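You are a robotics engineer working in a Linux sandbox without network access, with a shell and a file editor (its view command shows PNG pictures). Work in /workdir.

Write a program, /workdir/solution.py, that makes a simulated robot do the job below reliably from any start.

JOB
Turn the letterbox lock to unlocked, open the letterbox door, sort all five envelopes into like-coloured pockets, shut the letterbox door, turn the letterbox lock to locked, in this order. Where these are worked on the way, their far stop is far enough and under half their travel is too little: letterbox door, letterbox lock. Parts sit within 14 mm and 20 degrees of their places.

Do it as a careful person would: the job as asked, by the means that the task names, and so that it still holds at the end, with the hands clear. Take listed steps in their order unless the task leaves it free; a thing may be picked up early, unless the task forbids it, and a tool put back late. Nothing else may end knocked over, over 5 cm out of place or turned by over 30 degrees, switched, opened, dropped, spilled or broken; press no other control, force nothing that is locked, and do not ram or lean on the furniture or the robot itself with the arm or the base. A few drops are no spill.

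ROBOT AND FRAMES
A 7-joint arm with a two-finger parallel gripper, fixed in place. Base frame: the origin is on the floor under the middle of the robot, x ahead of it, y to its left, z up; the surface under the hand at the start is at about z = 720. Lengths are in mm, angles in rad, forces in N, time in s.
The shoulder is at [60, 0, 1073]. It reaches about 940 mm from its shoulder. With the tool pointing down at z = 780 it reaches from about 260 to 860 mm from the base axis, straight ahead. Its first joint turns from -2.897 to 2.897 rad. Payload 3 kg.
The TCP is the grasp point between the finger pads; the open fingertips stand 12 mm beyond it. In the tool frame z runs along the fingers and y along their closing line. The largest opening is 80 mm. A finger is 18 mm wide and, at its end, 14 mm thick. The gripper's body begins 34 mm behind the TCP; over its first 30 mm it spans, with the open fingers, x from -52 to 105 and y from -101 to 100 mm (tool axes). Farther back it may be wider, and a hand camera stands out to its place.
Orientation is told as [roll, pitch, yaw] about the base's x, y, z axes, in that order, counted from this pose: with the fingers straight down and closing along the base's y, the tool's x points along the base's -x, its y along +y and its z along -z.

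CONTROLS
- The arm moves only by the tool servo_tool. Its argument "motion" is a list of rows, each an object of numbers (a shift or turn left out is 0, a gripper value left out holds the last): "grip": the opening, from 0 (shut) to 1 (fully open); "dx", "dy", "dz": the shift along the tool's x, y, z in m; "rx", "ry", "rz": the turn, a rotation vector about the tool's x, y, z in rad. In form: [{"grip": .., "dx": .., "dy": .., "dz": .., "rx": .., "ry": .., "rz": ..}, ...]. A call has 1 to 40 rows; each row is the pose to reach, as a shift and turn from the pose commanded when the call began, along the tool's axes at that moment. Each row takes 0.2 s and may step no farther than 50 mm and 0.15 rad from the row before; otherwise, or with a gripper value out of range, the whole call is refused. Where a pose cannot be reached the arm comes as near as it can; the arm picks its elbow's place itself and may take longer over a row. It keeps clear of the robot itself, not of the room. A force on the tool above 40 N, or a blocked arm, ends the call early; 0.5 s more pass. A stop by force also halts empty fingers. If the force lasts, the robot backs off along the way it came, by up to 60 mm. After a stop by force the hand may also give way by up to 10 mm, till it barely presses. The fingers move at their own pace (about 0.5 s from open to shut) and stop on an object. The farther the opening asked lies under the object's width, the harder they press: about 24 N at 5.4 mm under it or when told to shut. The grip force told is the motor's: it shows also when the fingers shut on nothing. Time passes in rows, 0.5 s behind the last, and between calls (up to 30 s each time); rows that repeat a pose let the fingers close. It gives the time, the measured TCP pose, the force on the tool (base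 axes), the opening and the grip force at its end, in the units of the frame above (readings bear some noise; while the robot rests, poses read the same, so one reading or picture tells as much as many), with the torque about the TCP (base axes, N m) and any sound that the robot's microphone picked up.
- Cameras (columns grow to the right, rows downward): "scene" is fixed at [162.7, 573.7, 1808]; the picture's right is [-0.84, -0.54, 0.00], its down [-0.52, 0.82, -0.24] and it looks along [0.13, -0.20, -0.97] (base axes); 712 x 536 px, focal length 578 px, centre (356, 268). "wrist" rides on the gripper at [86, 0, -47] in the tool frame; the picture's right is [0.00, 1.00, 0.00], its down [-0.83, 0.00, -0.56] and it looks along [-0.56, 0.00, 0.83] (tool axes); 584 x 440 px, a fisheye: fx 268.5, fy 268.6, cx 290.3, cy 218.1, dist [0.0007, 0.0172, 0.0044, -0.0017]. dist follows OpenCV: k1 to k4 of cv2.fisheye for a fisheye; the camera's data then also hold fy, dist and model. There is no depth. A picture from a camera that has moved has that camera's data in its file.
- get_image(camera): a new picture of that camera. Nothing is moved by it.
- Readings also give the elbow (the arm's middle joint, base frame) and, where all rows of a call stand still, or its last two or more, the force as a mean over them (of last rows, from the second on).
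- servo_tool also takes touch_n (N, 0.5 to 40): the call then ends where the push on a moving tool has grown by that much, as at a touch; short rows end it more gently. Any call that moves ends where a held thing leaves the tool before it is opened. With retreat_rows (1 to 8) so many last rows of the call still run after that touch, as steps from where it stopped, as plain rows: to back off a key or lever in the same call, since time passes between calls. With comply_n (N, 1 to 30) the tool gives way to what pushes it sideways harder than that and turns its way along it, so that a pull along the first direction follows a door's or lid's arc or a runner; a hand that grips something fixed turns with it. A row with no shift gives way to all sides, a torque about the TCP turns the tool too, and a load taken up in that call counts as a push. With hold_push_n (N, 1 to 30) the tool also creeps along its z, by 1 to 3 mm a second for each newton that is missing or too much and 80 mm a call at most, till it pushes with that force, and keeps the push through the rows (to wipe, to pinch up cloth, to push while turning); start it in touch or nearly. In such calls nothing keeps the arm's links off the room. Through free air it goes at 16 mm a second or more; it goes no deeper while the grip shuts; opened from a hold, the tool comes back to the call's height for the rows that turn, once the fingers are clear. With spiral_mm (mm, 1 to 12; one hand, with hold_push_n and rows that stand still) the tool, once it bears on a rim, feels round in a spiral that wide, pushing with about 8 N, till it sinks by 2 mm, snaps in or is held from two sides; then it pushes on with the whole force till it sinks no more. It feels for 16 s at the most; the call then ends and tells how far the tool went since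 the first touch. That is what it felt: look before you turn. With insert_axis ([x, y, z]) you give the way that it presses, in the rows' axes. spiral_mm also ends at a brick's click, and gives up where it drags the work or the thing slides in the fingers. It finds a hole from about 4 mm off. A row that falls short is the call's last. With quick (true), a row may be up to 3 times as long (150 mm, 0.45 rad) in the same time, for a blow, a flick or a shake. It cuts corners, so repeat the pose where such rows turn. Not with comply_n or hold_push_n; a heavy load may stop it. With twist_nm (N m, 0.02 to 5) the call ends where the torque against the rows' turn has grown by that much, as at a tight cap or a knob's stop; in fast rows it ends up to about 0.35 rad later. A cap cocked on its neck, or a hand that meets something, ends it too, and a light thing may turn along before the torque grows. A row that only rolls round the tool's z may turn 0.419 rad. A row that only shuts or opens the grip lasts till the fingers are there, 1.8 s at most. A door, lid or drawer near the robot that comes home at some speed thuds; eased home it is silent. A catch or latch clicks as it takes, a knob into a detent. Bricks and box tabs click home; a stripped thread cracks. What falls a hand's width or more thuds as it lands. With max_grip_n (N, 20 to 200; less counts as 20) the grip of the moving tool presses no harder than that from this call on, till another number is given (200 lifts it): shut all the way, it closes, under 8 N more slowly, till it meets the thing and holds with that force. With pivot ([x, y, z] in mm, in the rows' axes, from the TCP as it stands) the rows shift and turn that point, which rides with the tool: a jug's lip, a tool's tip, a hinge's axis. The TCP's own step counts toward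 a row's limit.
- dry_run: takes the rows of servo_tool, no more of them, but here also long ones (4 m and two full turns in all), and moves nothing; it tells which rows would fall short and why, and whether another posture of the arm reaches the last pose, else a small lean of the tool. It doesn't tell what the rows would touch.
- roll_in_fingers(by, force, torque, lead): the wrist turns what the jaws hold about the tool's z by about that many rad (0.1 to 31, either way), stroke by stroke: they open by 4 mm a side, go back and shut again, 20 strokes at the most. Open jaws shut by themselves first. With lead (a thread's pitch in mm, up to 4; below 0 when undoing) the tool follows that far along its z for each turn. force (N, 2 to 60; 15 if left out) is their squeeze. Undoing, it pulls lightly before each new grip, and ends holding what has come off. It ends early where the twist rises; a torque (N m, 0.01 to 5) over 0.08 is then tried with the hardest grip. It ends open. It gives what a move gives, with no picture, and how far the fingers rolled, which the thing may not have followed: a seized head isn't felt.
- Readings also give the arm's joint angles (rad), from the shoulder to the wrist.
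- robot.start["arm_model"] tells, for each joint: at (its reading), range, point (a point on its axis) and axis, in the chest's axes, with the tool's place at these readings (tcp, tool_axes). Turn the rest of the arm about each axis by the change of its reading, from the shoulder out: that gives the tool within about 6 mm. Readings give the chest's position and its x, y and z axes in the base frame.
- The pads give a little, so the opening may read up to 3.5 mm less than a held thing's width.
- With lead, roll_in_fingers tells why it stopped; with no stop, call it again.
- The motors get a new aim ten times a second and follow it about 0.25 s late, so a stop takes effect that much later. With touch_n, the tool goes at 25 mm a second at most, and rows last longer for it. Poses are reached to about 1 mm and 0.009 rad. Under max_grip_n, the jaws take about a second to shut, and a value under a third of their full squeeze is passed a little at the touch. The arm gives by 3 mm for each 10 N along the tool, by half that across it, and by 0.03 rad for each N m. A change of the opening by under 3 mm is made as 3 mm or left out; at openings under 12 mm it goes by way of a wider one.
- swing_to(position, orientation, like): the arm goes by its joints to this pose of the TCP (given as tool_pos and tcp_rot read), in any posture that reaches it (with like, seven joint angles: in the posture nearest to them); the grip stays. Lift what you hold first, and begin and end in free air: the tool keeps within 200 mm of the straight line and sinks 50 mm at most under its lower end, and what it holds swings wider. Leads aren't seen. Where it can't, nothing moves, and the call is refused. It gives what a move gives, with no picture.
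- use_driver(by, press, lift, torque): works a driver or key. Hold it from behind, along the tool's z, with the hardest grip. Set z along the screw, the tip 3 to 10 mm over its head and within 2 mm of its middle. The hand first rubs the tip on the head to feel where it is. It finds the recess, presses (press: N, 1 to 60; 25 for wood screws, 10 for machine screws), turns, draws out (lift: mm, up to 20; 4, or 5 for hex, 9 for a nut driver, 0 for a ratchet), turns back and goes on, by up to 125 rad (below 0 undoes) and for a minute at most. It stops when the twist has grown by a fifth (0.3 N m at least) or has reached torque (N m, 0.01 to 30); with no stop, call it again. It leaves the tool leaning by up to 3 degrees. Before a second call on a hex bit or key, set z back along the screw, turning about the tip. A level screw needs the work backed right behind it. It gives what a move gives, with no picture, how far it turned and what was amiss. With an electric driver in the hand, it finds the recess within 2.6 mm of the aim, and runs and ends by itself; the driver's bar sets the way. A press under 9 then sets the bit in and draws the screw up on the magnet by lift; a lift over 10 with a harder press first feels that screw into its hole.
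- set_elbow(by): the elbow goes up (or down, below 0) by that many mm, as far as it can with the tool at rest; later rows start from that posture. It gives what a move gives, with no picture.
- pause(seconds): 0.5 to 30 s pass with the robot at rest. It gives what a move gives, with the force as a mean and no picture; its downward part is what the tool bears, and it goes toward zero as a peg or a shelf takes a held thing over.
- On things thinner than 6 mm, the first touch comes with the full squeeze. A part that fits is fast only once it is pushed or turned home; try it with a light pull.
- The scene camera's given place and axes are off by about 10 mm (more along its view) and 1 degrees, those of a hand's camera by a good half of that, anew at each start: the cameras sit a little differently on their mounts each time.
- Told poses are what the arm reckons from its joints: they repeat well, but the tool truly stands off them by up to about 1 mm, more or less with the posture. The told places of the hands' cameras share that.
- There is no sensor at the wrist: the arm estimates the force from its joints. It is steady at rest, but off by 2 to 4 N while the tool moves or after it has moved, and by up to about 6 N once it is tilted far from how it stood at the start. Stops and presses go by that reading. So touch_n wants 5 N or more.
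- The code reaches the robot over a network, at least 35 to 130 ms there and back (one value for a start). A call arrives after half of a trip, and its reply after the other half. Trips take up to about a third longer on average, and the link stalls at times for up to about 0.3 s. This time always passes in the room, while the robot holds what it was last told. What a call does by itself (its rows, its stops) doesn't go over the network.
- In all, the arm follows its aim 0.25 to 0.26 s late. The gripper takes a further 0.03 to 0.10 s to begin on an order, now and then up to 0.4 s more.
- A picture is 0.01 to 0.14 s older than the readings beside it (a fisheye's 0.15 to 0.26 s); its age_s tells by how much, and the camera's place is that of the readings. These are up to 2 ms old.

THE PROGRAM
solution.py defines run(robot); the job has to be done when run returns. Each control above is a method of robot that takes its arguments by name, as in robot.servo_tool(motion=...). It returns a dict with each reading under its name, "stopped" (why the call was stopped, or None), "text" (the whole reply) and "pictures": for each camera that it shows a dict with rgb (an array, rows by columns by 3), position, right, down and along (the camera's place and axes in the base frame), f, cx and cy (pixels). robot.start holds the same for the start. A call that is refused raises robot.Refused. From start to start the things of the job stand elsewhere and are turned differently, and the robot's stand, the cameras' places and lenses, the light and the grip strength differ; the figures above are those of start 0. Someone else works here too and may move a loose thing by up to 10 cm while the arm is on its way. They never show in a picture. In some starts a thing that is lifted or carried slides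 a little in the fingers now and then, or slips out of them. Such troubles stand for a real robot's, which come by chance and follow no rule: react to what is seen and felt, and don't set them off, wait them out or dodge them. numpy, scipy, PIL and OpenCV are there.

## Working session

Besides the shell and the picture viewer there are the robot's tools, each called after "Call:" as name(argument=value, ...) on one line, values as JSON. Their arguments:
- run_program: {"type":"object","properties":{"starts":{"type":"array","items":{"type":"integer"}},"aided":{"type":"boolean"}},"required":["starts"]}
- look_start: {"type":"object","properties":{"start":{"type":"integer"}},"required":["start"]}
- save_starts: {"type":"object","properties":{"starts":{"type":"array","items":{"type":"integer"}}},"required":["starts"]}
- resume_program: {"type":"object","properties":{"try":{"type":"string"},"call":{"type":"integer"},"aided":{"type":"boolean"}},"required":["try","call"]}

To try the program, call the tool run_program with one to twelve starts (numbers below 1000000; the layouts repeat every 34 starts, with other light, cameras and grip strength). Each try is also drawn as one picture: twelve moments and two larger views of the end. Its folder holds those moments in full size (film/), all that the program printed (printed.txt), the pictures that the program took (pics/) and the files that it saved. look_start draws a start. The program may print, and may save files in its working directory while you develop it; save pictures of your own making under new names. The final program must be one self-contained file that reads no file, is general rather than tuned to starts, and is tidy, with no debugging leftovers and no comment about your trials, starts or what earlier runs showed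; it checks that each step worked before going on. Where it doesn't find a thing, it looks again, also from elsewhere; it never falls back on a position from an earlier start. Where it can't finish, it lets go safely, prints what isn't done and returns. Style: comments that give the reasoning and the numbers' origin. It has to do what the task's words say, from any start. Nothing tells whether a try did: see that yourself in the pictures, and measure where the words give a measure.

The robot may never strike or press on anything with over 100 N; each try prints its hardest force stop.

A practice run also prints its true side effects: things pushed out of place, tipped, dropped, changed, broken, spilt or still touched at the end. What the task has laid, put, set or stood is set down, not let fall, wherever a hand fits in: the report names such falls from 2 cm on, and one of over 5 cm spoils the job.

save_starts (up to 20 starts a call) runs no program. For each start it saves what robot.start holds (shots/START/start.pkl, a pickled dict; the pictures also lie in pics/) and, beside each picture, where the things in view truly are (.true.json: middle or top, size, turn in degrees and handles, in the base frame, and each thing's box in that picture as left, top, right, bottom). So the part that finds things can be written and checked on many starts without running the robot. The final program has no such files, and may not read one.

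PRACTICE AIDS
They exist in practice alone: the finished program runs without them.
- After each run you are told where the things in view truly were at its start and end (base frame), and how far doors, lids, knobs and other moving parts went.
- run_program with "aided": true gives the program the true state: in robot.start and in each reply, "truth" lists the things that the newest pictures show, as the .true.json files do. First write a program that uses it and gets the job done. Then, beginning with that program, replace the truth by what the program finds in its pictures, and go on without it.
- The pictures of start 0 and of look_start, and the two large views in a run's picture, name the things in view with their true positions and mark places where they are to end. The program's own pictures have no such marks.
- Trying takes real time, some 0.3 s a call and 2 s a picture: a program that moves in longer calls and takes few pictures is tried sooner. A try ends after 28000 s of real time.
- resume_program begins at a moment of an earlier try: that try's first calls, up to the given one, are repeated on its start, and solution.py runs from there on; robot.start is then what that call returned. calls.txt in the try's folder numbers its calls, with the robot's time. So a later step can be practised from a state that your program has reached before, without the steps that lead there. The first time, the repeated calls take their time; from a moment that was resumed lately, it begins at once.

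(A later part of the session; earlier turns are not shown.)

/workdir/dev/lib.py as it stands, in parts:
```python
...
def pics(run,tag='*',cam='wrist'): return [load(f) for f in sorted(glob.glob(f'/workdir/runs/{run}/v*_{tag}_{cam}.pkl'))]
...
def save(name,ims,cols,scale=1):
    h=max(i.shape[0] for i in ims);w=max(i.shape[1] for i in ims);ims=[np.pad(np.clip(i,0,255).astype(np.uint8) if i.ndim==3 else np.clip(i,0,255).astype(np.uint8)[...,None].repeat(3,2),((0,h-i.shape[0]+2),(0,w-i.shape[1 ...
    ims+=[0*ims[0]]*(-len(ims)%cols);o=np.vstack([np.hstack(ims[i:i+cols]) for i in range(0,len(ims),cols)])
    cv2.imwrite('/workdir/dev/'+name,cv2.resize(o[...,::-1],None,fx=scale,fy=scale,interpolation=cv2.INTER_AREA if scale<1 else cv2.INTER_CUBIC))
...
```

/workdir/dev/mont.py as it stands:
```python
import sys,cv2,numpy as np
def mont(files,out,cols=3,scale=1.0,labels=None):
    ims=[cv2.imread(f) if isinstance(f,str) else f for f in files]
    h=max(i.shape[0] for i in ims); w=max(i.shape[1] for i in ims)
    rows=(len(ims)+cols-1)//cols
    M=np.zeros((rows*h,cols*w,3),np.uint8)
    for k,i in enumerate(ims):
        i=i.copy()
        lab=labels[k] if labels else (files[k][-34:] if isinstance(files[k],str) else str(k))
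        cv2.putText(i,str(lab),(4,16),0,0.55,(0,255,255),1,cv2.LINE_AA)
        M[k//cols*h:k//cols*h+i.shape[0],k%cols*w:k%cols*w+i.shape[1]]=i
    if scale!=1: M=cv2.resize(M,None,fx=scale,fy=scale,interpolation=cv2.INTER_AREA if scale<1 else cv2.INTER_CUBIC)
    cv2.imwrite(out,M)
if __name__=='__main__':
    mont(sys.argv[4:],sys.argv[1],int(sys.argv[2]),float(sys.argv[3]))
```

```bash
cd /workdir; cat dev/src/e2_looks.py dev/src/f_job.py dev/src/z_aided.py
```

```text
# ------------------------------------------------------------------ how the things look

# Tones against the grey of the desk and the letterbox, as measured in the wrist camera's pictures.
COLOURS = {'brown': (0, 0.2, 0.43), 'red': (0, 0.67, 0.42), 'purple': (0, 0.2, -0.25),
           'orange': (0, 0.41, 0.76), 'teal': (0, -0.45, -0.2)}
WOOD = np.array([0, 0.28, 0.5])


def edge(points, inward, contrast, gaps):
    """Probes across an edge. Narrow gaps make a fit exact; wide ones lead to it from afar."""
    return np.vstack([probes(points + gap * inward, points - gap * inward, contrast) for gap in gaps])


def line(points, across, contrast):
    """Probes for a thin line that differs from what lies on either side of it."""
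    return np.vstack([probes(points, points + side * across, contrast) for side in (-1, 1)])


def moved(looks, T):
    return np.c_[carry(T, looks[:, :3]), carry(T, looks[:, 3:6]), looks[:, 6:]]


# A thing's looks come in pairs: coarse ones to find it by, and fine ones to measure it by.

def door_front_looks():
    """The painted panel. Coarse: its patches of colour against blank spots (x, z, x, z, contrast).
    Fine: the strokes of its lettering, its dots and the gap round the door."""
    patches = [(x, 177, 0.6 * x, 201, c) for x in (-48, -15, 13, 44) for c in (-0.25 * LIGHT, (0, -0.1, 0.06))]
    patches += [(x, z, blank, 100, 0.35 * YELLOW) for x, z, blank in                    # bouquet
                ((-3, 135, -52), (20, 135, 52), (-20, 115, -52), (3, 110, 52))]
    patches += [(-60, 235, -25, 230, 0.2 * YELLOW), (60, 235, 25, 230, 0.2 * YELLOW),   # twigs
                (-49, 209, -25, 210, -0.2 * YELLOW), (0, 82, 35, 70, (0, -0.08, 0.1)),  # butterfly, stems
                (60, 137, 55, 105, -LIGHT), (60, 137, 60, 205, -LIGHT),                 # key
                (-35, 268, -25, 225, -LIGHT), (35, 268, 25, 225, -LIGHT)]               # letter slot
    strokes = grid((-48.6, -24.2, -17.2, -7.3, 5.6, 12.6, 22.6, 37.3, 46, 53.6), PANEL_Y, 169.5)
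    blobs = np.insert([(-56, 170), (-42.7, 182.5), (-33.3, 172), (-23.6, 184.8)], 1, PANEL_Y, 1)
    dots = np.vstack([grid(np.linspace(-59.2, -20.2, 5), PANEL_Y, 54), grid(np.linspace(30.4, 59.4, 4), PANEL_Y, 45)])
    return (np.vstack([probes((x, PANEL_Y, z), (u, PANEL_Y, v), c) for x, z, u, v, c in patches]),
            np.vstack([line(strokes, 3 * X, -1.5 * LIGHT), line(blobs, 3 * X, -1.5 * LIGHT),
                       line(blobs, 3 * Z, -1.5 * LIGHT), line(dots, 3 * X, -0.3 * LIGHT),
                       line(grid((-46, -43, -40), PANEL_Y, 165.8), 3 * Z, -1.5 * LIGHT),
                       line(grid((-90.5, 90.5), -50, np.arange(50, 240, 30)), 2 * X, -0.6 * LIGHT)]))


def door_back_looks():
    """The lock's light cam, the door's dark foot and the light strip along its free edge."""
    return np.vstack([line(grid(59, -31, (108, 120, 132)), 10 * X, 0.2 * LIGHT),
                      edge(grid(np.arange(-40, 81, 30), -39.5, 18), Z, -0.4 * LIGHT, (2, 6)),
                      edge(grid(76.5, -39.5, np.arange(50, 231, 45)), X, 0.2 * LIGHT, (2,))])


def open_box_looks():
    """Light metal rails against the shade behind or below them, and two screw holes in the back wall."""
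    def rails(gap):
        heights, widths = np.arange(60, 250, 30), np.arange(-60, 61, 30)
        return np.vstack([edge(grid(-90, 37, heights), -X, 0.25 * LIGHT, (gap,)),
                          edge(grid(90, 37, heights), X, 0.25 * LIGHT, (gap,)),
                          edge(grid(91.5, -50, heights - 30), X, 0.2 * LIGHT, (gap,)),
                          edge(grid(widths, -50, 277), Z, 0.6 * LIGHT, (gap,)),
                          line(grid(widths, -50, 13), 7 * Z, 0.25 * LIGHT),
                          probes(grid(97, -50, (13, 283)), grid(85, -50, (13, 283)), -0.3 * LIGHT)])

    holes = grid((-70.3, 70.3), 47, 196)
    return rails(4), np.vstack([rails(1.7), line(holes, 5 * X, LIGHT), line(holes, 5 * Z, LIGHT)])


def key_looks():
    """The black bow about its own middle: dark within its faces and its rim, lighter beyond them."""
    angles = np.radians(np.arange(0, 360, 30))
    ring = np.c_[np.cos(angles), np.sin(angles), 0 * angles]
    return np.vstack([probes(ring * 10.5 + side * 1.8 * Z, ring * 12.5 + side * 4.2 * Z, -LIGHT) for side in (-1, 1)])


def stripes(spots, tones, beyond):
    """Coarse looks of a row of coloured strips, each given by three spots along it: every strip
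    against the next one, and its outer spots against the desk beyond its ends."""
    tones = 0.8 * np.array(tones)[:, None]
    looks = np.vstack([probes(spots[1:], spots[:-1], np.diff(tones, axis=0)),
                       probes(spots[:, ::2], spots[:, ::2] * (0, 1, 1) + grid((-beyond, beyond), 0, 0), tones)])
    return looks[looks[:, 6:].any(1)]


def rack_looks():
    """Fine: the rims, which catch more light than what lies below them on either side."""
    coarse = stripes(np.array([grid((-110, 0, 110), y, z) for y, z in zip(POCKET_Y, POCKET_RIM)]),
                     [COLOURS[c] for c in POCKETS], 143)
    fine = [coarse]
    for colour, y, z in zip(POCKETS, POCKET_Y, POCKET_RIM):
        fine.append(line(grid(np.linspace(-100, 100, 5), (y - 8.5, y + 8.5), z), 3.5 * Y, 0.7 * LIGHT))
        for end in (-1, 1):
            spots = grid(end * 120.5, (y - 4, y + 4), z)
            fine += [probes(spots, spots - end * 4 * X, 0.7 * LIGHT), probes(spots, spots + end * 4 * X, COLOURS[colour])]
    return coarse, np.vstack(fine)


def envelope_looks(colour, length):
    """A standing envelope about the middle of its top edge, against wood or desk."""
    contrast = 0.8 * (COLOURS[colour] - WOOD / 2)
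    top = grid(np.linspace(-100, 100, 6), 0, -1)
    return np.vstack([line(top, 2.5 * Y, contrast), line(top, 7 * Y, contrast)] + [
        probes(grid(end * (length / 2 - 4), 0, (-2, -10)), grid(end * (length / 2 + 4), 0, (2, -10)), contrast)
        for end in (-1, 1)])


def stand_looks(cards):
    """The wooden block with the cards that are still in it and the dark slots of the others."""
    spots, tones = [], []
    fine = [edge(grid(end * 118, (-32, 0, 32), STAND_TOP), -end * X, WOOD, (2, 8)) for end in (-1, 1)]
    fine += [edge(grid((-80, 0, 80), side * 58, STAND_TOP), -side * Y, WOOD, (2, 8)) for side in (-1, 1)]
    for colour, y in zip(SLOTS, SLOT_Y):
        if colour in cards:
            spots.append(carry(cards[colour], grid((-95, 0, 70), 0, -12)))    # clear of the stamp
            tones.append(COLOURS[colour])
            fine.append(moved(envelope_looks(colour, CARD[0]), cards[colour]))
        else:
            spots.append(grid((-100, 0, 100), y * 0.85, STAND_TOP))
            tones.append(WOOD)
            fine.append(line(grid((-90, -30, 30, 90), y, STAND_TOP), 4 * Y, -0.7 * LIGHT))
    sides = probes(grid((-70, 70), (-40, 40), STAND_TOP), grid((-70, 70), (-80, 80), STAND_TOP), WOOD)
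    coarse = stripes(np.array(spots), tones, 135)
    return coarse if len(cards) == 4 else np.vstack([coarse, sides]), np.vstack(fine)


def letter_looks():
    """The brown letter in the frame of letter_frame, by its top edge and its long edges."""
    down = np.arange(-15, -190, -25)
    return np.vstack([edge(grid(np.arange(-10, -120, -20), 0, 0), -Y, 0.35 * YELLOW, (1.5, 5)),
                      edge(grid(0, down, 0), -X, 0.35 * YELLOW, (1.5, 5, 15)),
                      edge(grid(-LETTER[0], down[::2], 0), X, 0.35 * YELLOW, (1.5, 5))])
# ------------------------------------------------------------------ the job

GRIP_DEPTH = 8.0
SLANTS = (45, 51, 38, 56, 32)
AJAR = 30.0
TILTS = (20, 0, 35, 48)


def edge_grip(along, depth, tilt):
    return shift(along, 0, -depth) @ turn('y', -tilt) @ turn('x', 180)


def envelope_outline(size, held):
    return carry(inv(held) @ turn('x', 90), outline(-size[0] / 2, size[0] / 2, -size[1], 0))


SLIDE = [((73.3, -17.3, 99.0), -26, 38, -98), ((48.1, -15.8, 99.4), -22, 42, -85),
         ((31.8, -15.6, 102.0), -16, 47, -75), ((18.6, -16.0, 107.1), -8, 51, -66)]
HOOK = [((21.9, -9.3, 99.4), -2, 52, -63), ((14.7, -9.9, 99.7), 4, 52, -60)]
PULL = [((13.5, -33.0, 104.1), 6, 43, -59), ((13.1, -55.3, 103.4), 10, 36, -57),
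        ((2.7, -63.9, 103.9), 16, 36, -49), ((-8.4, -73.1, 104.5), 23, 36, -40),
        ((-10.6, -82.9, 104.0), 28, 36, -34), ((-8.5, -89.5, 101.3), 32, 36, -33)]
UNHOOK = [((14.6, -116.6, 121.0), 34, 36, -33), ((46.3, -163.5, 162.2), 34, 36, -33)]
PINCH = shift(-11, -11, 0) @ turn('z', 62) @ turn('y', -90) @ turn('z', -90)
WITHDRAW = [((15, -10, 2), 34, 48), ((30, -20, 4), 33, 44), ((34, -36, 8), 25, 37),
            ((38, -55, 14), 14, 31), ((40, -80, 18), 6, 30), ((40, -105, 34), 6, 32)]


class Job:
    def __init__(self, robot):
        self.arm = Arm(robot)
        self.eyes = Eyes(robot, self.arm)
        self.box = self.rack = self.stand = None
        self.door = 0.0
        self.in_stand = {}
        self.filled = {}

    def obstacles(self, worked=''):
        def near(name, part):
            return part if name in worked else NONE

        box, door = self.box, self.box @ door_frame(self.door)
        out = [block(shift(), (-2000, -2000, 0), (2000, 2000, TABLE + (0 if worked else 50)), FINGERS if worked else NONE),
               block(box, (-108, -50, 0), (108, 50, 292), near('box', FLANGE)),
               block(self.rack, (-128, -86, 0), (128, 86, 10), near('rack', FINGERS)),
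               block(self.stand, (-118, -58, 0), (118, 58, STAND_TOP), near('stand', FINGERS))]
        if 'door' not in worked:
            out += [block(door, (-92, -50, 14), (92, -39, 278), near('box', FLANGE)),
                    block(door, (-92, -50, 245), (92, -24, 278), near('box', FLANGE)),
                    block(door, (47, -74, 100), (71, -20, 155), near('box', FLANGE))]
        for i, (y, rim) in enumerate(zip(POCKET_Y, POCKET_RIM)):
            out.append(block(self.rack, (-124, y - 10, 0), (124, y + 10, rim), near('rack', FINGERS)))
            if i in self.filled:
                height, lean = self.filled[i]
                out.append(block(self.rack @ shift(0, y, rim - 30) @ turn('x', -11 * np.sign(lean)),
                                 (-115, -4, 0), (115, 4, height - 30), near('rack', FINGERS)))
        for edge in self.in_stand.values():
            out.append(block(edge, (-111, -3, -CARD[1]), (111, 3, 0), near('stand', FINGERS)))
        return out

    def enter(self, paths, worked='', enough=9):
        """Goes to the start of the best of these paths and gives its index."""
        _, i, q = self.arm.choose(paths, self.obstacles(worked), enough)
        if q is None:
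            raise Trouble('out of reach')
        self.arm.travel(q, self.obstacles())
        return i

    # -------------------------------------------------------------- key and door

    def key_grip(self, slant, angle):
        stand_off = 69 + 0.8 * max(0, slant - 51)
        return turn('y', angle, KEY) @ hand((KEY[0], -stand_off, KEY[2]), -slant, 0, -90)

    def turn_key(self, start, end):
        def stroke(slant, start, stop):
            turning = [self.key_grip(slant, a) for a in np.linspace(start, stop, 18)]
            return [self.box @ T for T in [drawn_back(turning[0], 70)] + turning + [drawn_back(turning[-1], 45)]]

        while start != end:
            stops = (end, 45) if abs(end - start) > 80 else (end,)
            options = [(slant, start, stop) for stop in stops for slant in SLANTS]
            self.arm.grip(80)
            option = options[self.enter([stroke(*o) for o in options], 'box', 3.3)]
            log('key', option)
            self.look('key')
            self.work_key(stroke(*option))
            start = option[2]
            self.look('keyleft')

    def work_key(self, path):
        self.arm.grip(24)
        self.arm.move(path[1:2], 8)
        self.arm.grip(0)
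        self.note('gripped')
        self.arm.move(path[2:-1], 5)
        self.note('turned')
        self.arm.grip(24)
        self.arm.move(path[-1:], 8)

    def pull_door(self):
        def stroke(slant):
            arc = [door_frame(a) @ self.key_grip(slant, 90) for a in np.linspace(self.door, AJAR, 8)]
            return [self.box @ T for T in [drawn_back(arc[0], 70)] + arc + [drawn_back(arc[-1], 45)]]

        self.arm.grip(80)
        slant = SLANTS[self.enter([stroke(s) for s in SLANTS], 'box', 3.3)]
        self.look('pull')
        self.work_key(stroke(slant))
        self.door = AJAR
        self.look('pulled')

    def push_door(self, target):
        opening = target > self.door
        # The finger's edge that touches the door, and how far behind the door it comes down.
        edge, side, lead = ((70, -36, 256), -27, -9) if opening else ((70, -50, 278), -59, 9)

        def stroke(flip, tilt):
            def at(angle):
                return (door_frame(angle) @ turn('x', -tilt * np.clip((angle - 20) / 70, 0, 1), edge)
                        @ shift(70, side, 268) @ turn('z', 90 + flip) @ turn('x', 180))

            arc = [at(a) for a in np.linspace(self.door + lead, target, 24)]
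            off = at(target + lead / 2)
            return [self.box @ T for T in [drawn_back(arc[0], 70)] + arc + [off, drawn_back(off, 70)]]

        options = [(flip, tilt) for tilt in (0, 10, 20) for flip in (0, 180)]
        self.arm.grip(0)
        option = options[self.enter([stroke(*o) for o in options], 'box door', 3.6)]
        log('push', option)
        path = stroke(*option)
        self.arm.move(path[1:2], 12)
        self.arm.move(path[2:-4], 8)
        self.arm.move(path[-4:-1], 3)
        self.arm.move(path[-1:], 20)
        self.door = target
        self.look('pushed')

    def view_door(self):
        self.arm.grip(80)
        for n, (position, yaw, pitch, roll) in enumerate((
                ((0, -170, 250), 0, 55, 0), ((90, -150, 240), 35, 52, 0), ((20, -170, 250), -20, 45, -75),
                ((0, -140, 230), 0, 50, -40), ((-90, -150, 240), -35, 52, 0), ((0, -140, 230), 0, 50, 40),
                ((-20, -170, 250), 20, 45, 75), ((0, -200, 270), 0, 38, 180))):
            try:
                self.enter([[self.box @ hand(position, yaw, pitch, roll)]])
            except Trouble as e:
                log('view', n, e)
                continue
            self.look('door%d' % n)

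    def survey(self):
        for azimuth in (45, 10):
            T = turn('z', azimuth - 90) @ hand((0, 430, 1200), 0, 90, 0)
            low = [block(shift(), (-2000, -2000, 0), (2000, 2000, TABLE + 310))]
            self.arm.travel(self.arm.choose([[T]], low, 9)[2], low)
            self.look('survey%d' % azimuth, True)

    def view_top(self, frame, height, tag):
        poses = [[frame @ turn('z', 90 + flip) @ hand((0, -back, height + up), 0, pitch, 0)]
                 for pitch, back, up in ((90, 30, 160), (75, 80, 160), (60, 130, 160)) for flip in (0, 180)]
        log('top', tag, self.enter(poses, enough=3.6))
        self.look(tag)

    # -------------------------------------------------------------- envelopes from the stand

    def way_into(self, pocket, size, held, flip, lean, short=0):
        """Tool poses that put an envelope into a pocket, one lower corner before the other."""
        length, height = size

        def at(forward, sunk, dip):
            foot = shift(0, POCKET_Y[pocket] - max(sunk, 0) * np.tan(np.radians(lean)) / 2, POCKET_RIM[pocket] - sunk)
            foot = foot @ shift(y=max(-sunk - 30, 0) * np.tan(np.radians(lean)))
            return (self.rack @ foot @ turn('x', -lean) @ turn('z', flip) @ shift(forward)
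                    @ turn('y', dip, (-length / 2, 0, 0)) @ shift(z=height) @ held)

        ahead = min((POCKET_LENGTH - length) / 2, 9)
        down = at(-short / 8, POCKET_DEPTH + 2 - short, np.degrees(short / length))
        return [at(-10, -110, 6), at(-10, -36, 6), at(-10, -9, 6), at(ahead, -9, 6), at(ahead, 8, 6),
                at(0, 16, 0), down, drawn_back(down, 110)]

    def best_way_into(self, pocket, size, grips, least=2.2):
        """The merit, the grip and the further arguments of way_into that suit the arm best."""
        best = (0, None, None)
        for short in (0, 16, 32):
            ways = [(flip, self.side * lean, short) for lean in (7, 10, 12.5) for flip in (0, 180)]
            for n, held in enumerate(grips):
                paths = [self.way_into(pocket, size, held, *way) for way in ways]
                merit, i, _ = self.arm.choose(paths, self.obstacles('rack'), 3.4)
                if merit - short / 40 > best[0]:
                    best = (merit - short / 40, n, ways[i])
                if merit > 3.4:
                    break
            if best[0] > least:
                break
        return best

    def choose_side(self, pocket):
        filled, merits = self.filled, []
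        for self.side in (-1, 1):
            self.filled = {p: (CARD[1], self.side) for p in range(5) if p != pocket}
            merits.append(self.best_way_into(pocket, LETTER[::-1], [edge_grip(-104, 11, t) for t in TILTS])[0])
            if merits[0] > 2.6:
                break
        self.filled, self.side = filled, (-1, 1)[np.argmax(merits)]
        log('order', (merits + [0])[:2] + [self.side])

    def place(self, pocket, size, held):
        arm = self.arm
        option = self.best_way_into(pocket, size, [held])[2]
        if option is None:
            raise Trouble('out of reach')
        self.enter([self.way_into(pocket, size, held, *option)], 'rack')
        log('place', option)
        self.look('rack%d' % pocket)
        path = self.way_into(pocket, size, held, *option)
        arm.move(path[1:2], 15)
        self.look('rim%d' % pocket)
        if arm.move(path[2:6], 4, touch_n=7):
            log('EARLY TOUCH')
        touched = arm.move(path[6:7], 4, touch_n=7)
        log('touched', touched, (arm.pose[:3, 3] - path[6][:3, 3]).round(1), arm.reply['wrist_force'])
        self.note('in')
        arm.grip(10)
        arm.load = ()
        arm.move([drawn_back(arm.aim, 30)], 8)
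        arm.move(path[7:], 25)
        self.filled[pocket] = size[1], option[1]
        self.look('placed%d' % pocket)

    def sort_card(self, slot, pocket):
        arm = self.arm

        def taking(flip, along):
            T = self.in_stand[slot] @ turn('z', flip) @ edge_grip(along, GRIP_DEPTH, 0)
            return [drawn_back(T, 140), T, drawn_back(T, 150)]

        best = (0, None)
        for along in (0, -45, 45, -85, 85):
            held = edge_grip(along, GRIP_DEPTH, 0)
            merit = min(arm.choose([taking(0, along), taking(180, along)], self.obstacles('stand'), 3.6)[0],
                        self.best_way_into(pocket, CARD, [held])[0]) - abs(along) / 200
            if merit > best[0]:
                best = (merit, along)
            if merit > 3.0:
                break
        if best[1] is None:
            raise Trouble('out of reach')
        along = best[1]
        held = edge_grip(along, GRIP_DEPTH, 0)
        log('along', best)
        arm.grip(14)
        flip = 180 * self.enter([taking(0, along), taking(180, along)], 'stand')
        self.look('stand%d' % slot)
        path = taking(flip, along)
        arm.move([drawn_back(path[1], 30)], 20)
        if arm.move(path[1:2], 5, touch_n=8):
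            log('TOUCH at pick')
        arm.grip(0)
        self.note('gripped')
        arm.move([drawn_back(path[1], 40)], 8)
        arm.move(path[2:], 20)
        del self.in_stand[slot]
        arm.load = envelope_outline(CARD, held)
        self.look('lifted%d' % slot)
        self.place(pocket, CARD, held)
        self.view_top(self.rack, 150, 'rackafter%d' % pocket)

    # -------------------------------------------------------------- the letter

    def hook_path(self):
        slide, hook, pull, unhook = ([hand(*row) for row in rows] for rows in (SLIDE, HOOK, PULL, UNHOOK))
        way_in = [shift(-8) @ drawn_back(slide[0], 130), shift(-6) @ drawn_back(slide[0], 16),
                  drawn_back(slide[0], 12)]
        return [self.box @ T for T in way_in + slide + hook + pull + unhook]

    def tip_letter(self):
        arm = self.arm
        slide, hook, pull, unhook = ([hand(*row) for row in rows] for rows in (SLIDE, HOOK, PULL, UNHOOK))
        way_in = [shift(-8) @ drawn_back(slide[0], 130), shift(-6) @ drawn_back(slide[0], 16),
                  drawn_back(slide[0], 12)]
        arm.grip(80)
        self.enter([[self.box @ hand((10, -170, 240), 0, 50, 0)]])
        self.look('open')
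        self.enter([[self.box @ T for T in way_in + slide + hook + pull + unhook]], 'box')
        self.look('prehook')
        for part, step in ((way_in[:2], 10), (way_in[2:] + slide[:1], 4), (slide[1:], 4), (hook, 4), (pull, 8),
                           (unhook[:1], 5), (unhook[1:], 10)):
            arm.move([self.box @ T for T in part], step)
            self.note('hook')
        self.look('tipped')

    def take_letter(self):
        arm = self.arm

        def strokes(end):
            corner, slew, lean = self.letter
            at = letter_frame(corner, slew + 2, lean) @ shift(0, -7, 1) @ turn('x', 33) @ shift(z=-2) @ PINCH
            out = [shift(*at[:3, 3] + by) @ letter_frame((0, 0, 0), s, l) @ shift(11, 11, 0) @ PINCH
                   for by, s, l in WITHDRAW + [(end, 6, 32)]]
            way_in = [shift(5, -15) @ drawn_back(at, 80), drawn_back(at, 35), at]
            return [self.box @ T for T in way_in], [self.box @ T for T in out]

        arm.grip(80)
        ends = ((80, -140, 130), (120, -135, 150), (60, -140, 60))
        end = ends[self.enter([sum(strokes(end), []) for end in ends], 'box', 3.3)]
        self.look('prepinch')
        way_in, out = strokes(end)
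        arm.grip(64)
        arm.move(way_in[:2], 10)
        arm.move(way_in[2:], 4)
        arm.grip(14)
        arm.grip(0)
        self.note('pinched')
        arm.move(out[:5], 6)
        arm.move(out[5:], 15)
        arm.load = carry(inv(PINCH), outline(-120, 0, -230, 0))
        self.look('taken')

    def steepen_grip(self, pocket):
        arm = self.arm
        size = LETTER[::-1]

        def held(tilt):
            return edge_grip(-104, 11, tilt)

        def stroke(spot, yaw, tilt):
            def at(u):
                corner = spot @ turn('z', yaw) @ shift(-5 * u, 0, 3 * u)
                dip = 12 * (1 - u)
                return corner @ turn('y', dip) @ shift(-size[0] / 2, 0, size[1]) @ held(62 + (tilt - 62) * u)

            turning = [at(u) for u in np.linspace(0, 1, 8)]
            return [raised(turning[0], 130)] + turning + [raised(turning[-1], 130)]

        load, arm.load = arm.load, ()
        merits, n, _ = self.best_way_into(pocket, size, [held(t) for t in TILTS])
        if n is None:
            raise Trouble('out of reach')
        tilt = TILTS[n]
        options = [(self.stand @ turn('z', yaw) @ shift(30, 0, STAND_TOP), 0) for yaw in (20, 160, -20, -160, 50, 130, -50, -130)]
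        _, i, q = arm.choose([stroke(*o, tilt) for o in options], self.obstacles('table'), 3.6)
        arm.load = load
        if q is None:
            raise Trouble('out of reach')
        log('steepen', i, tilt, round(merits, 1))
        arm.travel(q, self.obstacles())
        path = stroke(*options[i], tilt)
        self.look('presteep')
        arm.move([raised(path[1], 25)], 15)
        arm.move(path[1:2], 5)
        self.note('down')
        arm.move(path[2:-1], 5)
        self.note('pivoted')
        arm.move(path[-1:], 12)
        arm.load = envelope_outline(size, held(tilt))
        self.look('steep')
        self.place(pocket, size, held(tilt))

    def run(self):
        arm = self.arm
        arm.move([raised(arm.pose, max(0, 1150 - arm.pose[2, 3]))])
        self.look('survey', True)
        self.survey()
        self.view_door()
        self.view_top(self.rack, 100, 'racktop')
        self.view_top(self.stand, 100, 'standtop')
        self.turn_key(0, 90 + KEY_PLAY)
        self.pull_door()
        self.push_door(DOOR_STOP + 1)
        self.door = DOOR_STOP
        self.enter([[self.box @ hand((10, -170, 240), 0, 50, 0)]])
        self.look('opened')
        self.choose_side(0)
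        for slot, pocket in ((2, 1), (0, 2), (3, 3), (1, 4)):
            for _ in range(3):
                try:
                    self.sort_card(slot, pocket)
                    break
                except Slipped:
                    log('SLIPPED card', slot)
                    arm.load = ()
                    arm.move([raised(arm.pose, 100)])
                    self.look('slipped', True)
                    log([(k, v['centre'], v['tilt'], v['yaw']) for k, v in self.eyes.truth.items() if 'envel' in k])
                    if slot not in self.in_stand:
                        break
        self.tip_letter()
        self.take_letter()
        self.steepen_grip(0)
        self.view_top(self.rack, 150, 'rackend')
        self.enter([[self.box @ hand((10, -170, 240), 0, 50, 0)]])
        self.look('empty')
        self.push_door(-0.5)
        self.door = 0
        self.turn_key(90, -KEY_PLAY)


import pickle
def log(*a):
    print(*a,file=open('log.txt','a'))
    if str(a[0]).startswith(('REF','OTHER','SLIP','EARLY','TOUCH','pinched','taken')): print(*a)
class Eyes:
    def __init__(s, robot, arm): s.robot=robot; s.arm=arm; s.truth={}; s.n=0
def _upd(s, r):
    tr=r.get('truth')
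    if tr:
        for t in (tr['things'] if isinstance(tr,dict) else tr): s.eyes.truth[t['name']]=t
def _note(s, tag):
    _upd(s,s.arm.reply);t=s.eyes.truth;b=t.get('letterbox',{});o=''
    if 'brown envelope' in t and s.box is not None:
        e=t['brown envelope'];o=f"{carry(inv(s.box),e['centre']).round(1)} y{e['yaw']-yaw_of(s.box):.0f} t{e['tilt']} {e['foot_top_z']}"
    log(tag,'t',s.arm.reply['time_s'],'op',s.arm.opening,s.arm.reply['grasp_force'],'box',b.get('centre'),b.get('yaw'),b.get('tilt'),'door',t.get('letterbox door',{}).get('now'),'lock',t.get('letterbox lock',{}).get('now'),'env',o,s.arm.reply.get('sound',''))
def _look(s, tag, scene=False):
    e=s.eyes;ps={};s.arm.reply=e.robot.pause(seconds=0.7)
    for cam in (('scene','wrist') if scene else ('wrist',)):
        r=e.robot.get_image(camera=cam);ps[cam]=dict(r['pictures'][cam]);_upd(s,r)
    if tag=='survey': _upd(s,e.robot.start)
    t=e.truth
    for cam,p in ps.items():
        p.update(T=s.arm.pose,q=s.arm.joints,opening=s.arm.opening,truth=dict(t));im=p.pop('rgb');n=f'v{e.n:02d}_{tag}_{cam}'
        cv2.imwrite(n+'.png',im[...,::-1]);pickle.dump(p,open(n+'.pkl','wb'))
    e.n+=1
    if 'letterbox' in t: b=t['letterbox'];s.box=on_table(*b['centre'][:2],b['yaw'])
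    else:
        d=t['letterbox door'];pv=np.array(d['pivot'][:2]);h=np.array(d['handles'][0][:2]);a=np.degrees(np.arctan2(*(h-pv)[::-1])-np.arctan2(-62.6+44.7,145))
        s.box=on_table(*pv,a)@shift(86,44.7)
    b=t['sorting rack'];s.rack=on_table(*b['centre'][:2],b['yaw'])
    names=('purple','teal','red','orange')
    if s.stand is None:
        E=np.array([t[c+' envelope']['centre'][:2] for c in names]);s.stand=on_table(*E.mean(0),t['red envelope']['yaw'])@shift(0,-2);s.in_stand=dict.fromkeys(range(4))
    if 'letter stand' in t: b=t['letter stand'];s.stand=on_table(*b['centre'][:2],b['yaw'])
    for i in s.in_stand:
        b=t[names[i]+' envelope'];s.in_stand[i]=shift(*b['centre'])@turn('z',b['yaw'])@turn('x',-5)@shift(z=55)
    if 'brown envelope' in t:
        b=t['brown envelope'];c=carry(inv(s.box),b['centre']);lean=b['tilt']-90
        ph=(yaw_of(s.box)+90-b['yaw']+180)%360-180
        s.letter=(c+carry(letter_frame((0,0,0),32,lean),(60,115,0)),32,lean)
    s.note(tag)
Job.note=_note;Job.look=_look
def run(robot):
    j=Job(robot)
    if len(j.arm.reply.get('truth') or [])==0: print('no truth')
    try: j.run()
    except Trouble as e:
        import traceback;traceback.print_exc(file=__import__('sys').stdout)
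```

```bash
cd /workdir/dev; cat lib.py cal.py w10.py; echo ------; cat mock.py; echo -----; cat layouts.py | head -20; echo ----; cat w8.py; ls ../runs | tail -30; ls ../runs/028_start15
```

```text
import sys,glob,pickle,time,os
for f in 'a_base b_plan c_arm d_things e1_view e2_looks'.split(): exec(open(f'/workdir/dev/src/{f}.py').read())
from mont import mont
np.set_printoptions(precision=1,suppress=True,linewidth=200)
def load(f):
    p=pickle.load(open(f,'rb'));p['rgb']=cv2.imread(f[:-3]+'png')[...,::-1];p['tag']=f.split('/')[-1].split('_')[1];p['file']=f;return p
def pics(run,tag='*',cam='wrist'): return [load(f) for f in sorted(glob.glob(f'/workdir/runs/{run}/v*_{tag}_{cam}.pkl'))]
def true(p,name):
    b=p['truth'][name];return on_table(*b['centre'][:2],b['yaw'])
RUNS=sorted({f.split('/')[3] for f in glob.glob('/workdir/runs/0*/v0[89]_door6_wrist.pkl')})
def save(name,ims,cols,scale=1):
    h=max(i.shape[0] for i in ims);w=max(i.shape[1] for i in ims);ims=[np.pad(np.clip(i,0,255).astype(np.uint8) if i.ndim==3 else np.clip(i,0,255).astype(np.uint8)[...,None].repeat(3,2),((0,h-i.shape[0]+2),(0,w-i.shape[1]+2),(0,0))) for i in ims]
    ims+=[0*ims[0]]*(-len(ims)%cols);o=np.vstack([np.hstack(ims[i:i+cols]) for i in range(0,len(ims),cols)])
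    cv2.imwrite('/workdir/dev/'+name,cv2.resize(o[...,::-1],None,fx=scale,fy=scale,interpolation=cv2.INTER_AREA if scale<1 else cv2.INTER_CUBIC))
def ticks(im,xs,ys,step=10,gain=1):
    im=np.clip(im*gain,0,255).astype(np.uint8).copy();o=im.copy()
    for vals,ax in((xs,0),(ys,1)):
        for u in range(int(np.ceil(min(vals)/step))*step,int(max(vals))+1,step):
            c=int(round((u-vals[0])/(vals[1]-vals[0])));cv2.line(o,*(((c,0),(c,9999)) if ax==0 else((0,c),(9999,c))),(255,255,0) if u%(5*step)==0 else(0,255,255),1)
            if u%(2*step)==0:
                for I in(im,o): cv2.putText(I,str(u),(c-8,im.shape[0]-3) if ax==0 else(0,c+4),0,.35,(255,0,0),1)
    return cv2.addWeighted(im,.78,o,.22,0)
CAL=pickle.load(open('/workdir/dev/cal.pkl','rb')) if os.path.exists('/workdir/dev/cal.pkl') else {}
def view(p,cal=True):
    v=View(p,p['q']);v.p=p
    if cal: m,o=CAL[p['file'].split('/')[3]];v.pose=arm_error(p['q'],o)[0]@v.told@m
    return v
def px(v,T,pts): return v.project(carry(inv(v.pose)@T,pts))
exec(open('lib.py').read())
np.set_printoptions(precision=2)
C={}
for r in RUNS:
    ps=pics(r,'door?');B=true(ps[-1],'letterbox');t=time.time()
    m,o,b,res=calibrate([View(p,p['q']) for p in ps],B);C[r]=(m,o);D=inv(B)@b
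    print(r,len(ps),m[:3,3],Rotation.from_matrix(m[:3,:3]).as_rotvec(degrees=True),np.degrees(o[1:6]),D[1,3].round(2),yaw_of(D).round(2),res.round(2),round(time.time()-t,1))
pickle.dump(C,open('cal.pkl','wb'))
exec(open('lib.py').read())
def err(T,F): D=inv(T)@F;return f'{D[0,3]:5.1f}{D[1,3]:5.1f}{yaw_of(D):5.1f}'
rng=np.random.default_rng(1)
def off(T):
    a=rng.uniform(0,7);d=rng.uniform(20,100);return T@twist((d*np.cos(a),d*np.sin(a),0,0,0,rng.uniform(-20,20)))
def show(r,ps,name,looks,cal=True):
    o=''
    for p in ps:
        T=true(p,name);F,q=track([view(p,cal)],looks(p) if callable(looks) else looks,off(T));o+=f'|{p["tag"][-5:]:>5s}{err(T,F)} {q:.2f}'
    print(r[9:],o,flush=True)
w=sys.argv[1];t=time.time()
for r in RUNS[:8]:
  try:
    if w=='door': show(r,pics(r,'door[017]')+pics(r,'key')+pics(r,'keyleft'),'letterbox',door_front_looks())
    if w=='raw': show(r,pics(r,'door[01]'),'letterbox',door_front_looks(),False)
    if w=='open': show(r,pics(r,'open*')+pics(r,'prehook')+pics(r,'prepinch')+pics(r,'empty'),'letterbox',open_box_looks())
    if w=='rack': show(r,pics(r,'racktop')+pics(r,'rack[140]')+pics(r,'rackafter[24]')+pics(r,'rackend'),'sorting rack',rack_looks())
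    if w=='stand':
        left={'standtop':(0,1,2,3),'stand2':(0,1,2,3),'stand0':(0,1,3),'stand3':(1,3),'stand1':(1,),'presteep':()}
        show(r,pics(r,'stand*')+pics(r,'presteep'),'letter stand',lambda p:stand_looks({SLOTS[i]:card_in_slot(SLOTS[i]) for i in left[p['tag']]}))
  except IndexError: pass
print(time.time()-t)
------
exec(open('/workdir/dev/p2.py').read().rsplit("if __name__",1)[0])
import time,builtins
class Mock:
    class Refused(Exception): pass
    def __init__(s): s.q=np.array([.9,-.2,0,2.3,0,1.05,.9]);s.start=s.rep();s.swings=0
    def rep(s):
        T=link_frames(s.q)[0,8];return {'tool_pos':T[:3,3],'tcp_rot':Rotation.from_matrix(T[:3,:3]@TOOL_AT_REST).as_euler('xyz'),'joint angles':s.q,'stopped':None,'opening':1,'wrist_force':0}
    def servo_tool(s,motion,**k):
        T0=link_frames(s.q)[0,8]
        for r in motion:
            T=T0@twist([*(1000*r.get(a,0) for a in('dx','dy','dz')),*(np.degrees(r.get(a,0)) for a in('rx','ry','rz'))]);q,_=solve_joints(T,s.q[None],10,0.0)
            if not len(q): break
            s.q=q[0]
        return s.rep()
    def swing_to(s,position,orientation,like): s.q=np.array(like);s.swings+=1;return s.rep()
class Eyes:
    def __init__(s,*a): pass
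OUT=[]
def look(s,tag,scene=False): pass
Job.look=look;Job.note=lambda *a:0
_en=Job.enter
def en(s,paths,worked='',enough=9):
    i=_en(s,paths,worked,enough);path=paths[i];Q=[s.arm.joints]
    for T in subdivide(path,30,6): Q.append(solve_joints(T,Q[-1][None],8,0.04)[0][0])
    Q=np.array(Q);OUT.append(f'{sys._getframe(1).f_code.co_name[:6]}{i}:{clearance(Q,s.obstacles(worked),s.arm.load).min():.0f}/{np.minimum(Q-LOWER,UPPER-Q).min():.2f}');return i
Job.enter=en
LAST=[]
_ch=Arm.choose
def ch(s,paths,ob,enough):
    LAST.append((paths,ob,s.joints,s.load));return _ch(s,paths,ob,enough)
Arm.choose=ch
import os
for s in map(int,sys.argv[1:]):
    r=Mock();j=job(s);j.arm=Arm(r);j.door=0;j.filled={};j.letter=(np.array([0,-91,222.]),32,18)
    j.in_stand={i:j.stand@shift(0,SLOT_Y[i]+7,116)@turn('x',-5) for i in range(4)};OUT.clear();t=time.time()
    print=lambda *a:OUT.append('A%d'%a[1][1]) if a[0]=='along' and a[1][1] else (OUT.append(str(np.round(a[1:],1).tolist()) if a[0]!='view' else 'view') if a[0] in('view','steepen','order') or a[0]=='place' and (a[1][2] or abs(a[1][1])>7) else 0)
    try: j.run()
    except Trouble as e:
        import traceback;OUT.append('FAIL '+str(e)+' '+' '.join(f.name for f in traceback.extract_tb(e.__traceback__)))
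    if os.environ.get('X') and OUT[-1].startswith('FAIL'):
        for paths,ob,now,load in LAST[-int(os.environ['X']):]:
            for p in paths: builtins.print('   ',p[0][:3,3].round(),explain(p,ob,now,load))
            builtins.print()
    builtins.print(s,f'{time.time()-t:.0f}s',r.swings,*[o for o in OUT if not o.startswith(('view_d','sort_c','push_d0','push_d1','place0','place1','pull_d','tip_le','turn_k0','take_l')) or float(o.split(':')[1].split('/')[0])<10 or float(o.split('/')[1])<.1],flush=True)
-----
import json,os,numpy as np
def load(s):
    T={}
    for c in('wrist','scene'):
        for t in json.load(open(f'/workdir/shots/{s}/pics/000_{c}.true.json'))['things']: T[t['name']]=t
    return T
def poses(s):
    T=load(s);o={}
    if 'letterbox' in T: o['box']=(*T['letterbox']['centre'][:2],np.radians(T['letterbox']['yaw']))
    else:
        d=T['letterbox door'];pv=np.array(d['pivot'][:2]);h=np.array(d['handles'][0][:2])
        a=np.arctan2(*(h-pv)[::-1])-np.arctan2(-62.6+44.7,145)
        R=np.array([[np.cos(a),-np.sin(a)],[np.sin(a),np.cos(a)]])
        o['box']=(*(pv-R@[-86,-44.7]),a)
    o['rack']=(*T['sorting rack']['centre'][:2],np.radians(T['sorting rack']['yaw']))
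    E=np.array([T[c+' envelope']['centre'][:2] for c in('purple','teal','red','orange')]);a=np.radians(T['red envelope']['yaw'])
    o['env']=E
    o['stand']=(*(E.mean(0)-4*np.array([-np.sin(a),np.cos(a)])),a)
    return o
if __name__=='__main__':
----
exec(open('lib.py').read())
def err(T,F): D=inv(T)@F;return f'{D[0,3]:6.1f}{D[1,3]:6.1f}{yaw_of(D):7.1f}'
for r in RUNS[:8]:
    ps=[pics(r,t)[0] for t in('survey','survey45','survey10')];vs=[view(p,False) for p in ps];last=pics(r,'standtop')[0]
    for name,looks in(('letterbox',door_from_afar()),('sorting rack',rack_from_afar()),('letter stand',stand_from_afar())):
        o='';t=time.time()
        for V in([vs[0]],[vs[1]],[vs[2]],vs):
            F,q=fit(V,looks,on_table(550,300,0),(350,550,0,0,0,180),150000);o+=f' |{err(true(last,name),F)} q{q:.2f}'
        print(r[4:],name[-5:],o,f'{time.time()-t:.0f}s',flush=True)
023_start7
023_start9
024_start0
025_start0
025_start1
025_start2
025_start3
025_start4
025_start5
025_start6
025_start8
026_start10
026_start11
026_start12
026_start13
026_start14
026_start4
027_start12
027_start14
027_start46
028_start15
028_start16
028_start17
028_start18
028_start19
028_start20
028_start21
028_start4
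029_start4
030_start4
calls.txt
film
film.png
log.txt
pics
printed.txt
solution.py
v00_survey_scene.pkl
v00_survey_scene.png
v00_survey_wrist.pkl
v00_survey_wrist.png
v01_survey45_scene.pkl
v01_survey45_scene.png
v01_survey45_wrist.pkl
v01_survey45_wrist.png
v02_survey10_scene.pkl
v02_survey10_scene.png
v02_survey10_wrist.pkl
v02_survey10_wrist.png
v03_door0_wrist.pkl
v03_door0_wrist.png
v04_door1_wrist.pkl
v04_door1_wrist.png
v05_door2_wrist.pkl
v05_door2_wrist.png
v06_door3_wrist.pkl
v06_door3_wrist.png
v07_door4_wrist.pkl
v07_door4_wrist.png
v08_door5_wrist.pkl
v08_door5_wrist.png
v09_door6_wrist.pkl
v09_door6_wrist.png
v10_door7_wrist.pkl
v10_door7_wrist.png
v11_racktop_wrist.pkl
v11_racktop_wrist.png
v12_standtop_wrist.pkl
v12_standtop_wrist.png
v13_key_wrist.pkl
v13_key_wrist.png
v14_keyleft_wrist.pkl
v14_keyleft_wrist.png
v15_pull_wrist.pkl
v15_pull_wrist.png
v16_pulled_wrist.pkl
v16_pulled_wrist.png
v17_pushed_wrist.pkl
v17_pushed_wrist.png
v18_opened_wrist.pkl
v18_opened_wrist.png
v19_stand2_wrist.pkl
v19_stand2_wrist.png
v20_lifted2_wrist.pkl
v20_lifted2_wrist.png
v21_rack1_wrist.pkl
v21_rack1_wrist.png
v22_rim1_wrist.pkl
v22_rim1_wrist.png
v23_placed1_wrist.pkl
v23_placed1_wrist.png
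v24_rackafter1_wrist.pkl
v24_rackafter1_wrist.png
v25_stand0_wrist.pkl
v25_stand0_wrist.png
v26_lifted0_wrist.pkl
v26_lifted0_wrist.png
v27_rack2_wrist.pkl
v27_rack2_wrist.png
v28_rim2_wrist.pkl
v28_rim2_wrist.png
v29_placed2_wrist.pkl
v29_placed2_wrist.png
v30_rackafter2_wrist.pkl
v30_rackafter2_wrist.png
v31_stand3_wrist.pkl
v31_stand3_wrist.png
v32_lifted3_wrist.pkl
v32_lifted3_wrist.png
v33_rack3_wrist.pkl
v33_rack3_wrist.png
v34_rim3_wrist.pkl
v34_rim3_wrist.png
v35_placed3_wrist.pkl
v35_placed3_wrist.png
v36_rackafter3_wrist.pkl
v36_rackafter3_wrist.png
v37_stand1_wrist.pkl
v37_stand1_wrist.png
v38_lifted1_wrist.pkl
v38_lifted1_wrist.png
v39_rack4_wrist.pkl
v39_rack4_wrist.png
v40_rim4_wrist.pkl
v40_rim4_wrist.png
v41_placed4_wrist.pkl
v41_placed4_wrist.png
v42_rackafter4_wrist.pkl
v42_rackafter4_wrist.png
v43_open_wrist.pkl
v43_open_wrist.png
v44_prehook_wrist.pkl
v44_prehook_wrist.png
v45_tipped_wrist.pkl
v45_tipped_wrist.png
v46_prepinch_wrist.pkl
v46_prepinch_wrist.png
v47_taken_wrist.pkl
v47_taken_wrist.png
v48_presteep_wrist.pkl
v48_presteep_wrist.png
v49_steep_wrist.pkl
v49_steep_wrist.png
v50_rack0_wrist.pkl
v50_rack0_wrist.png
v51_rim0_wrist.pkl
v51_rim0_wrist.png
v52_placed0_wrist.pkl
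v52_placed0_wrist.png
v53_rackend_wrist.pkl
v53_rackend_wrist.png
v54_empty_wrist.pkl
v54_empty_wrist.png
v55_pushed_wrist.pkl
v55_pushed_wrist.png
v56_key_wrist.pkl
v56_key_wrist.png
v57_keyleft_wrist.pkl
v57_keyleft_wrist.png
```

```bash
cd /workdir/dev; cat > y1.py <<'E'
exec(open('lib.py').read())
r=sys.argv[1];ims=[]
for t in sys.argv[2:]:
    for p in pics(r,t):
        im=p['rgb'].copy();cv2.putText(im,p['tag'],(5,20),0,.7,(255,255,0),2);ims.append(im)
save('m1.png',ims,4,0.8)
E
python y1.py 028_start15 door0 key keyleft pulled pushed opened open prehook tipped prepinch taken empty
```

```text
(no output)
```

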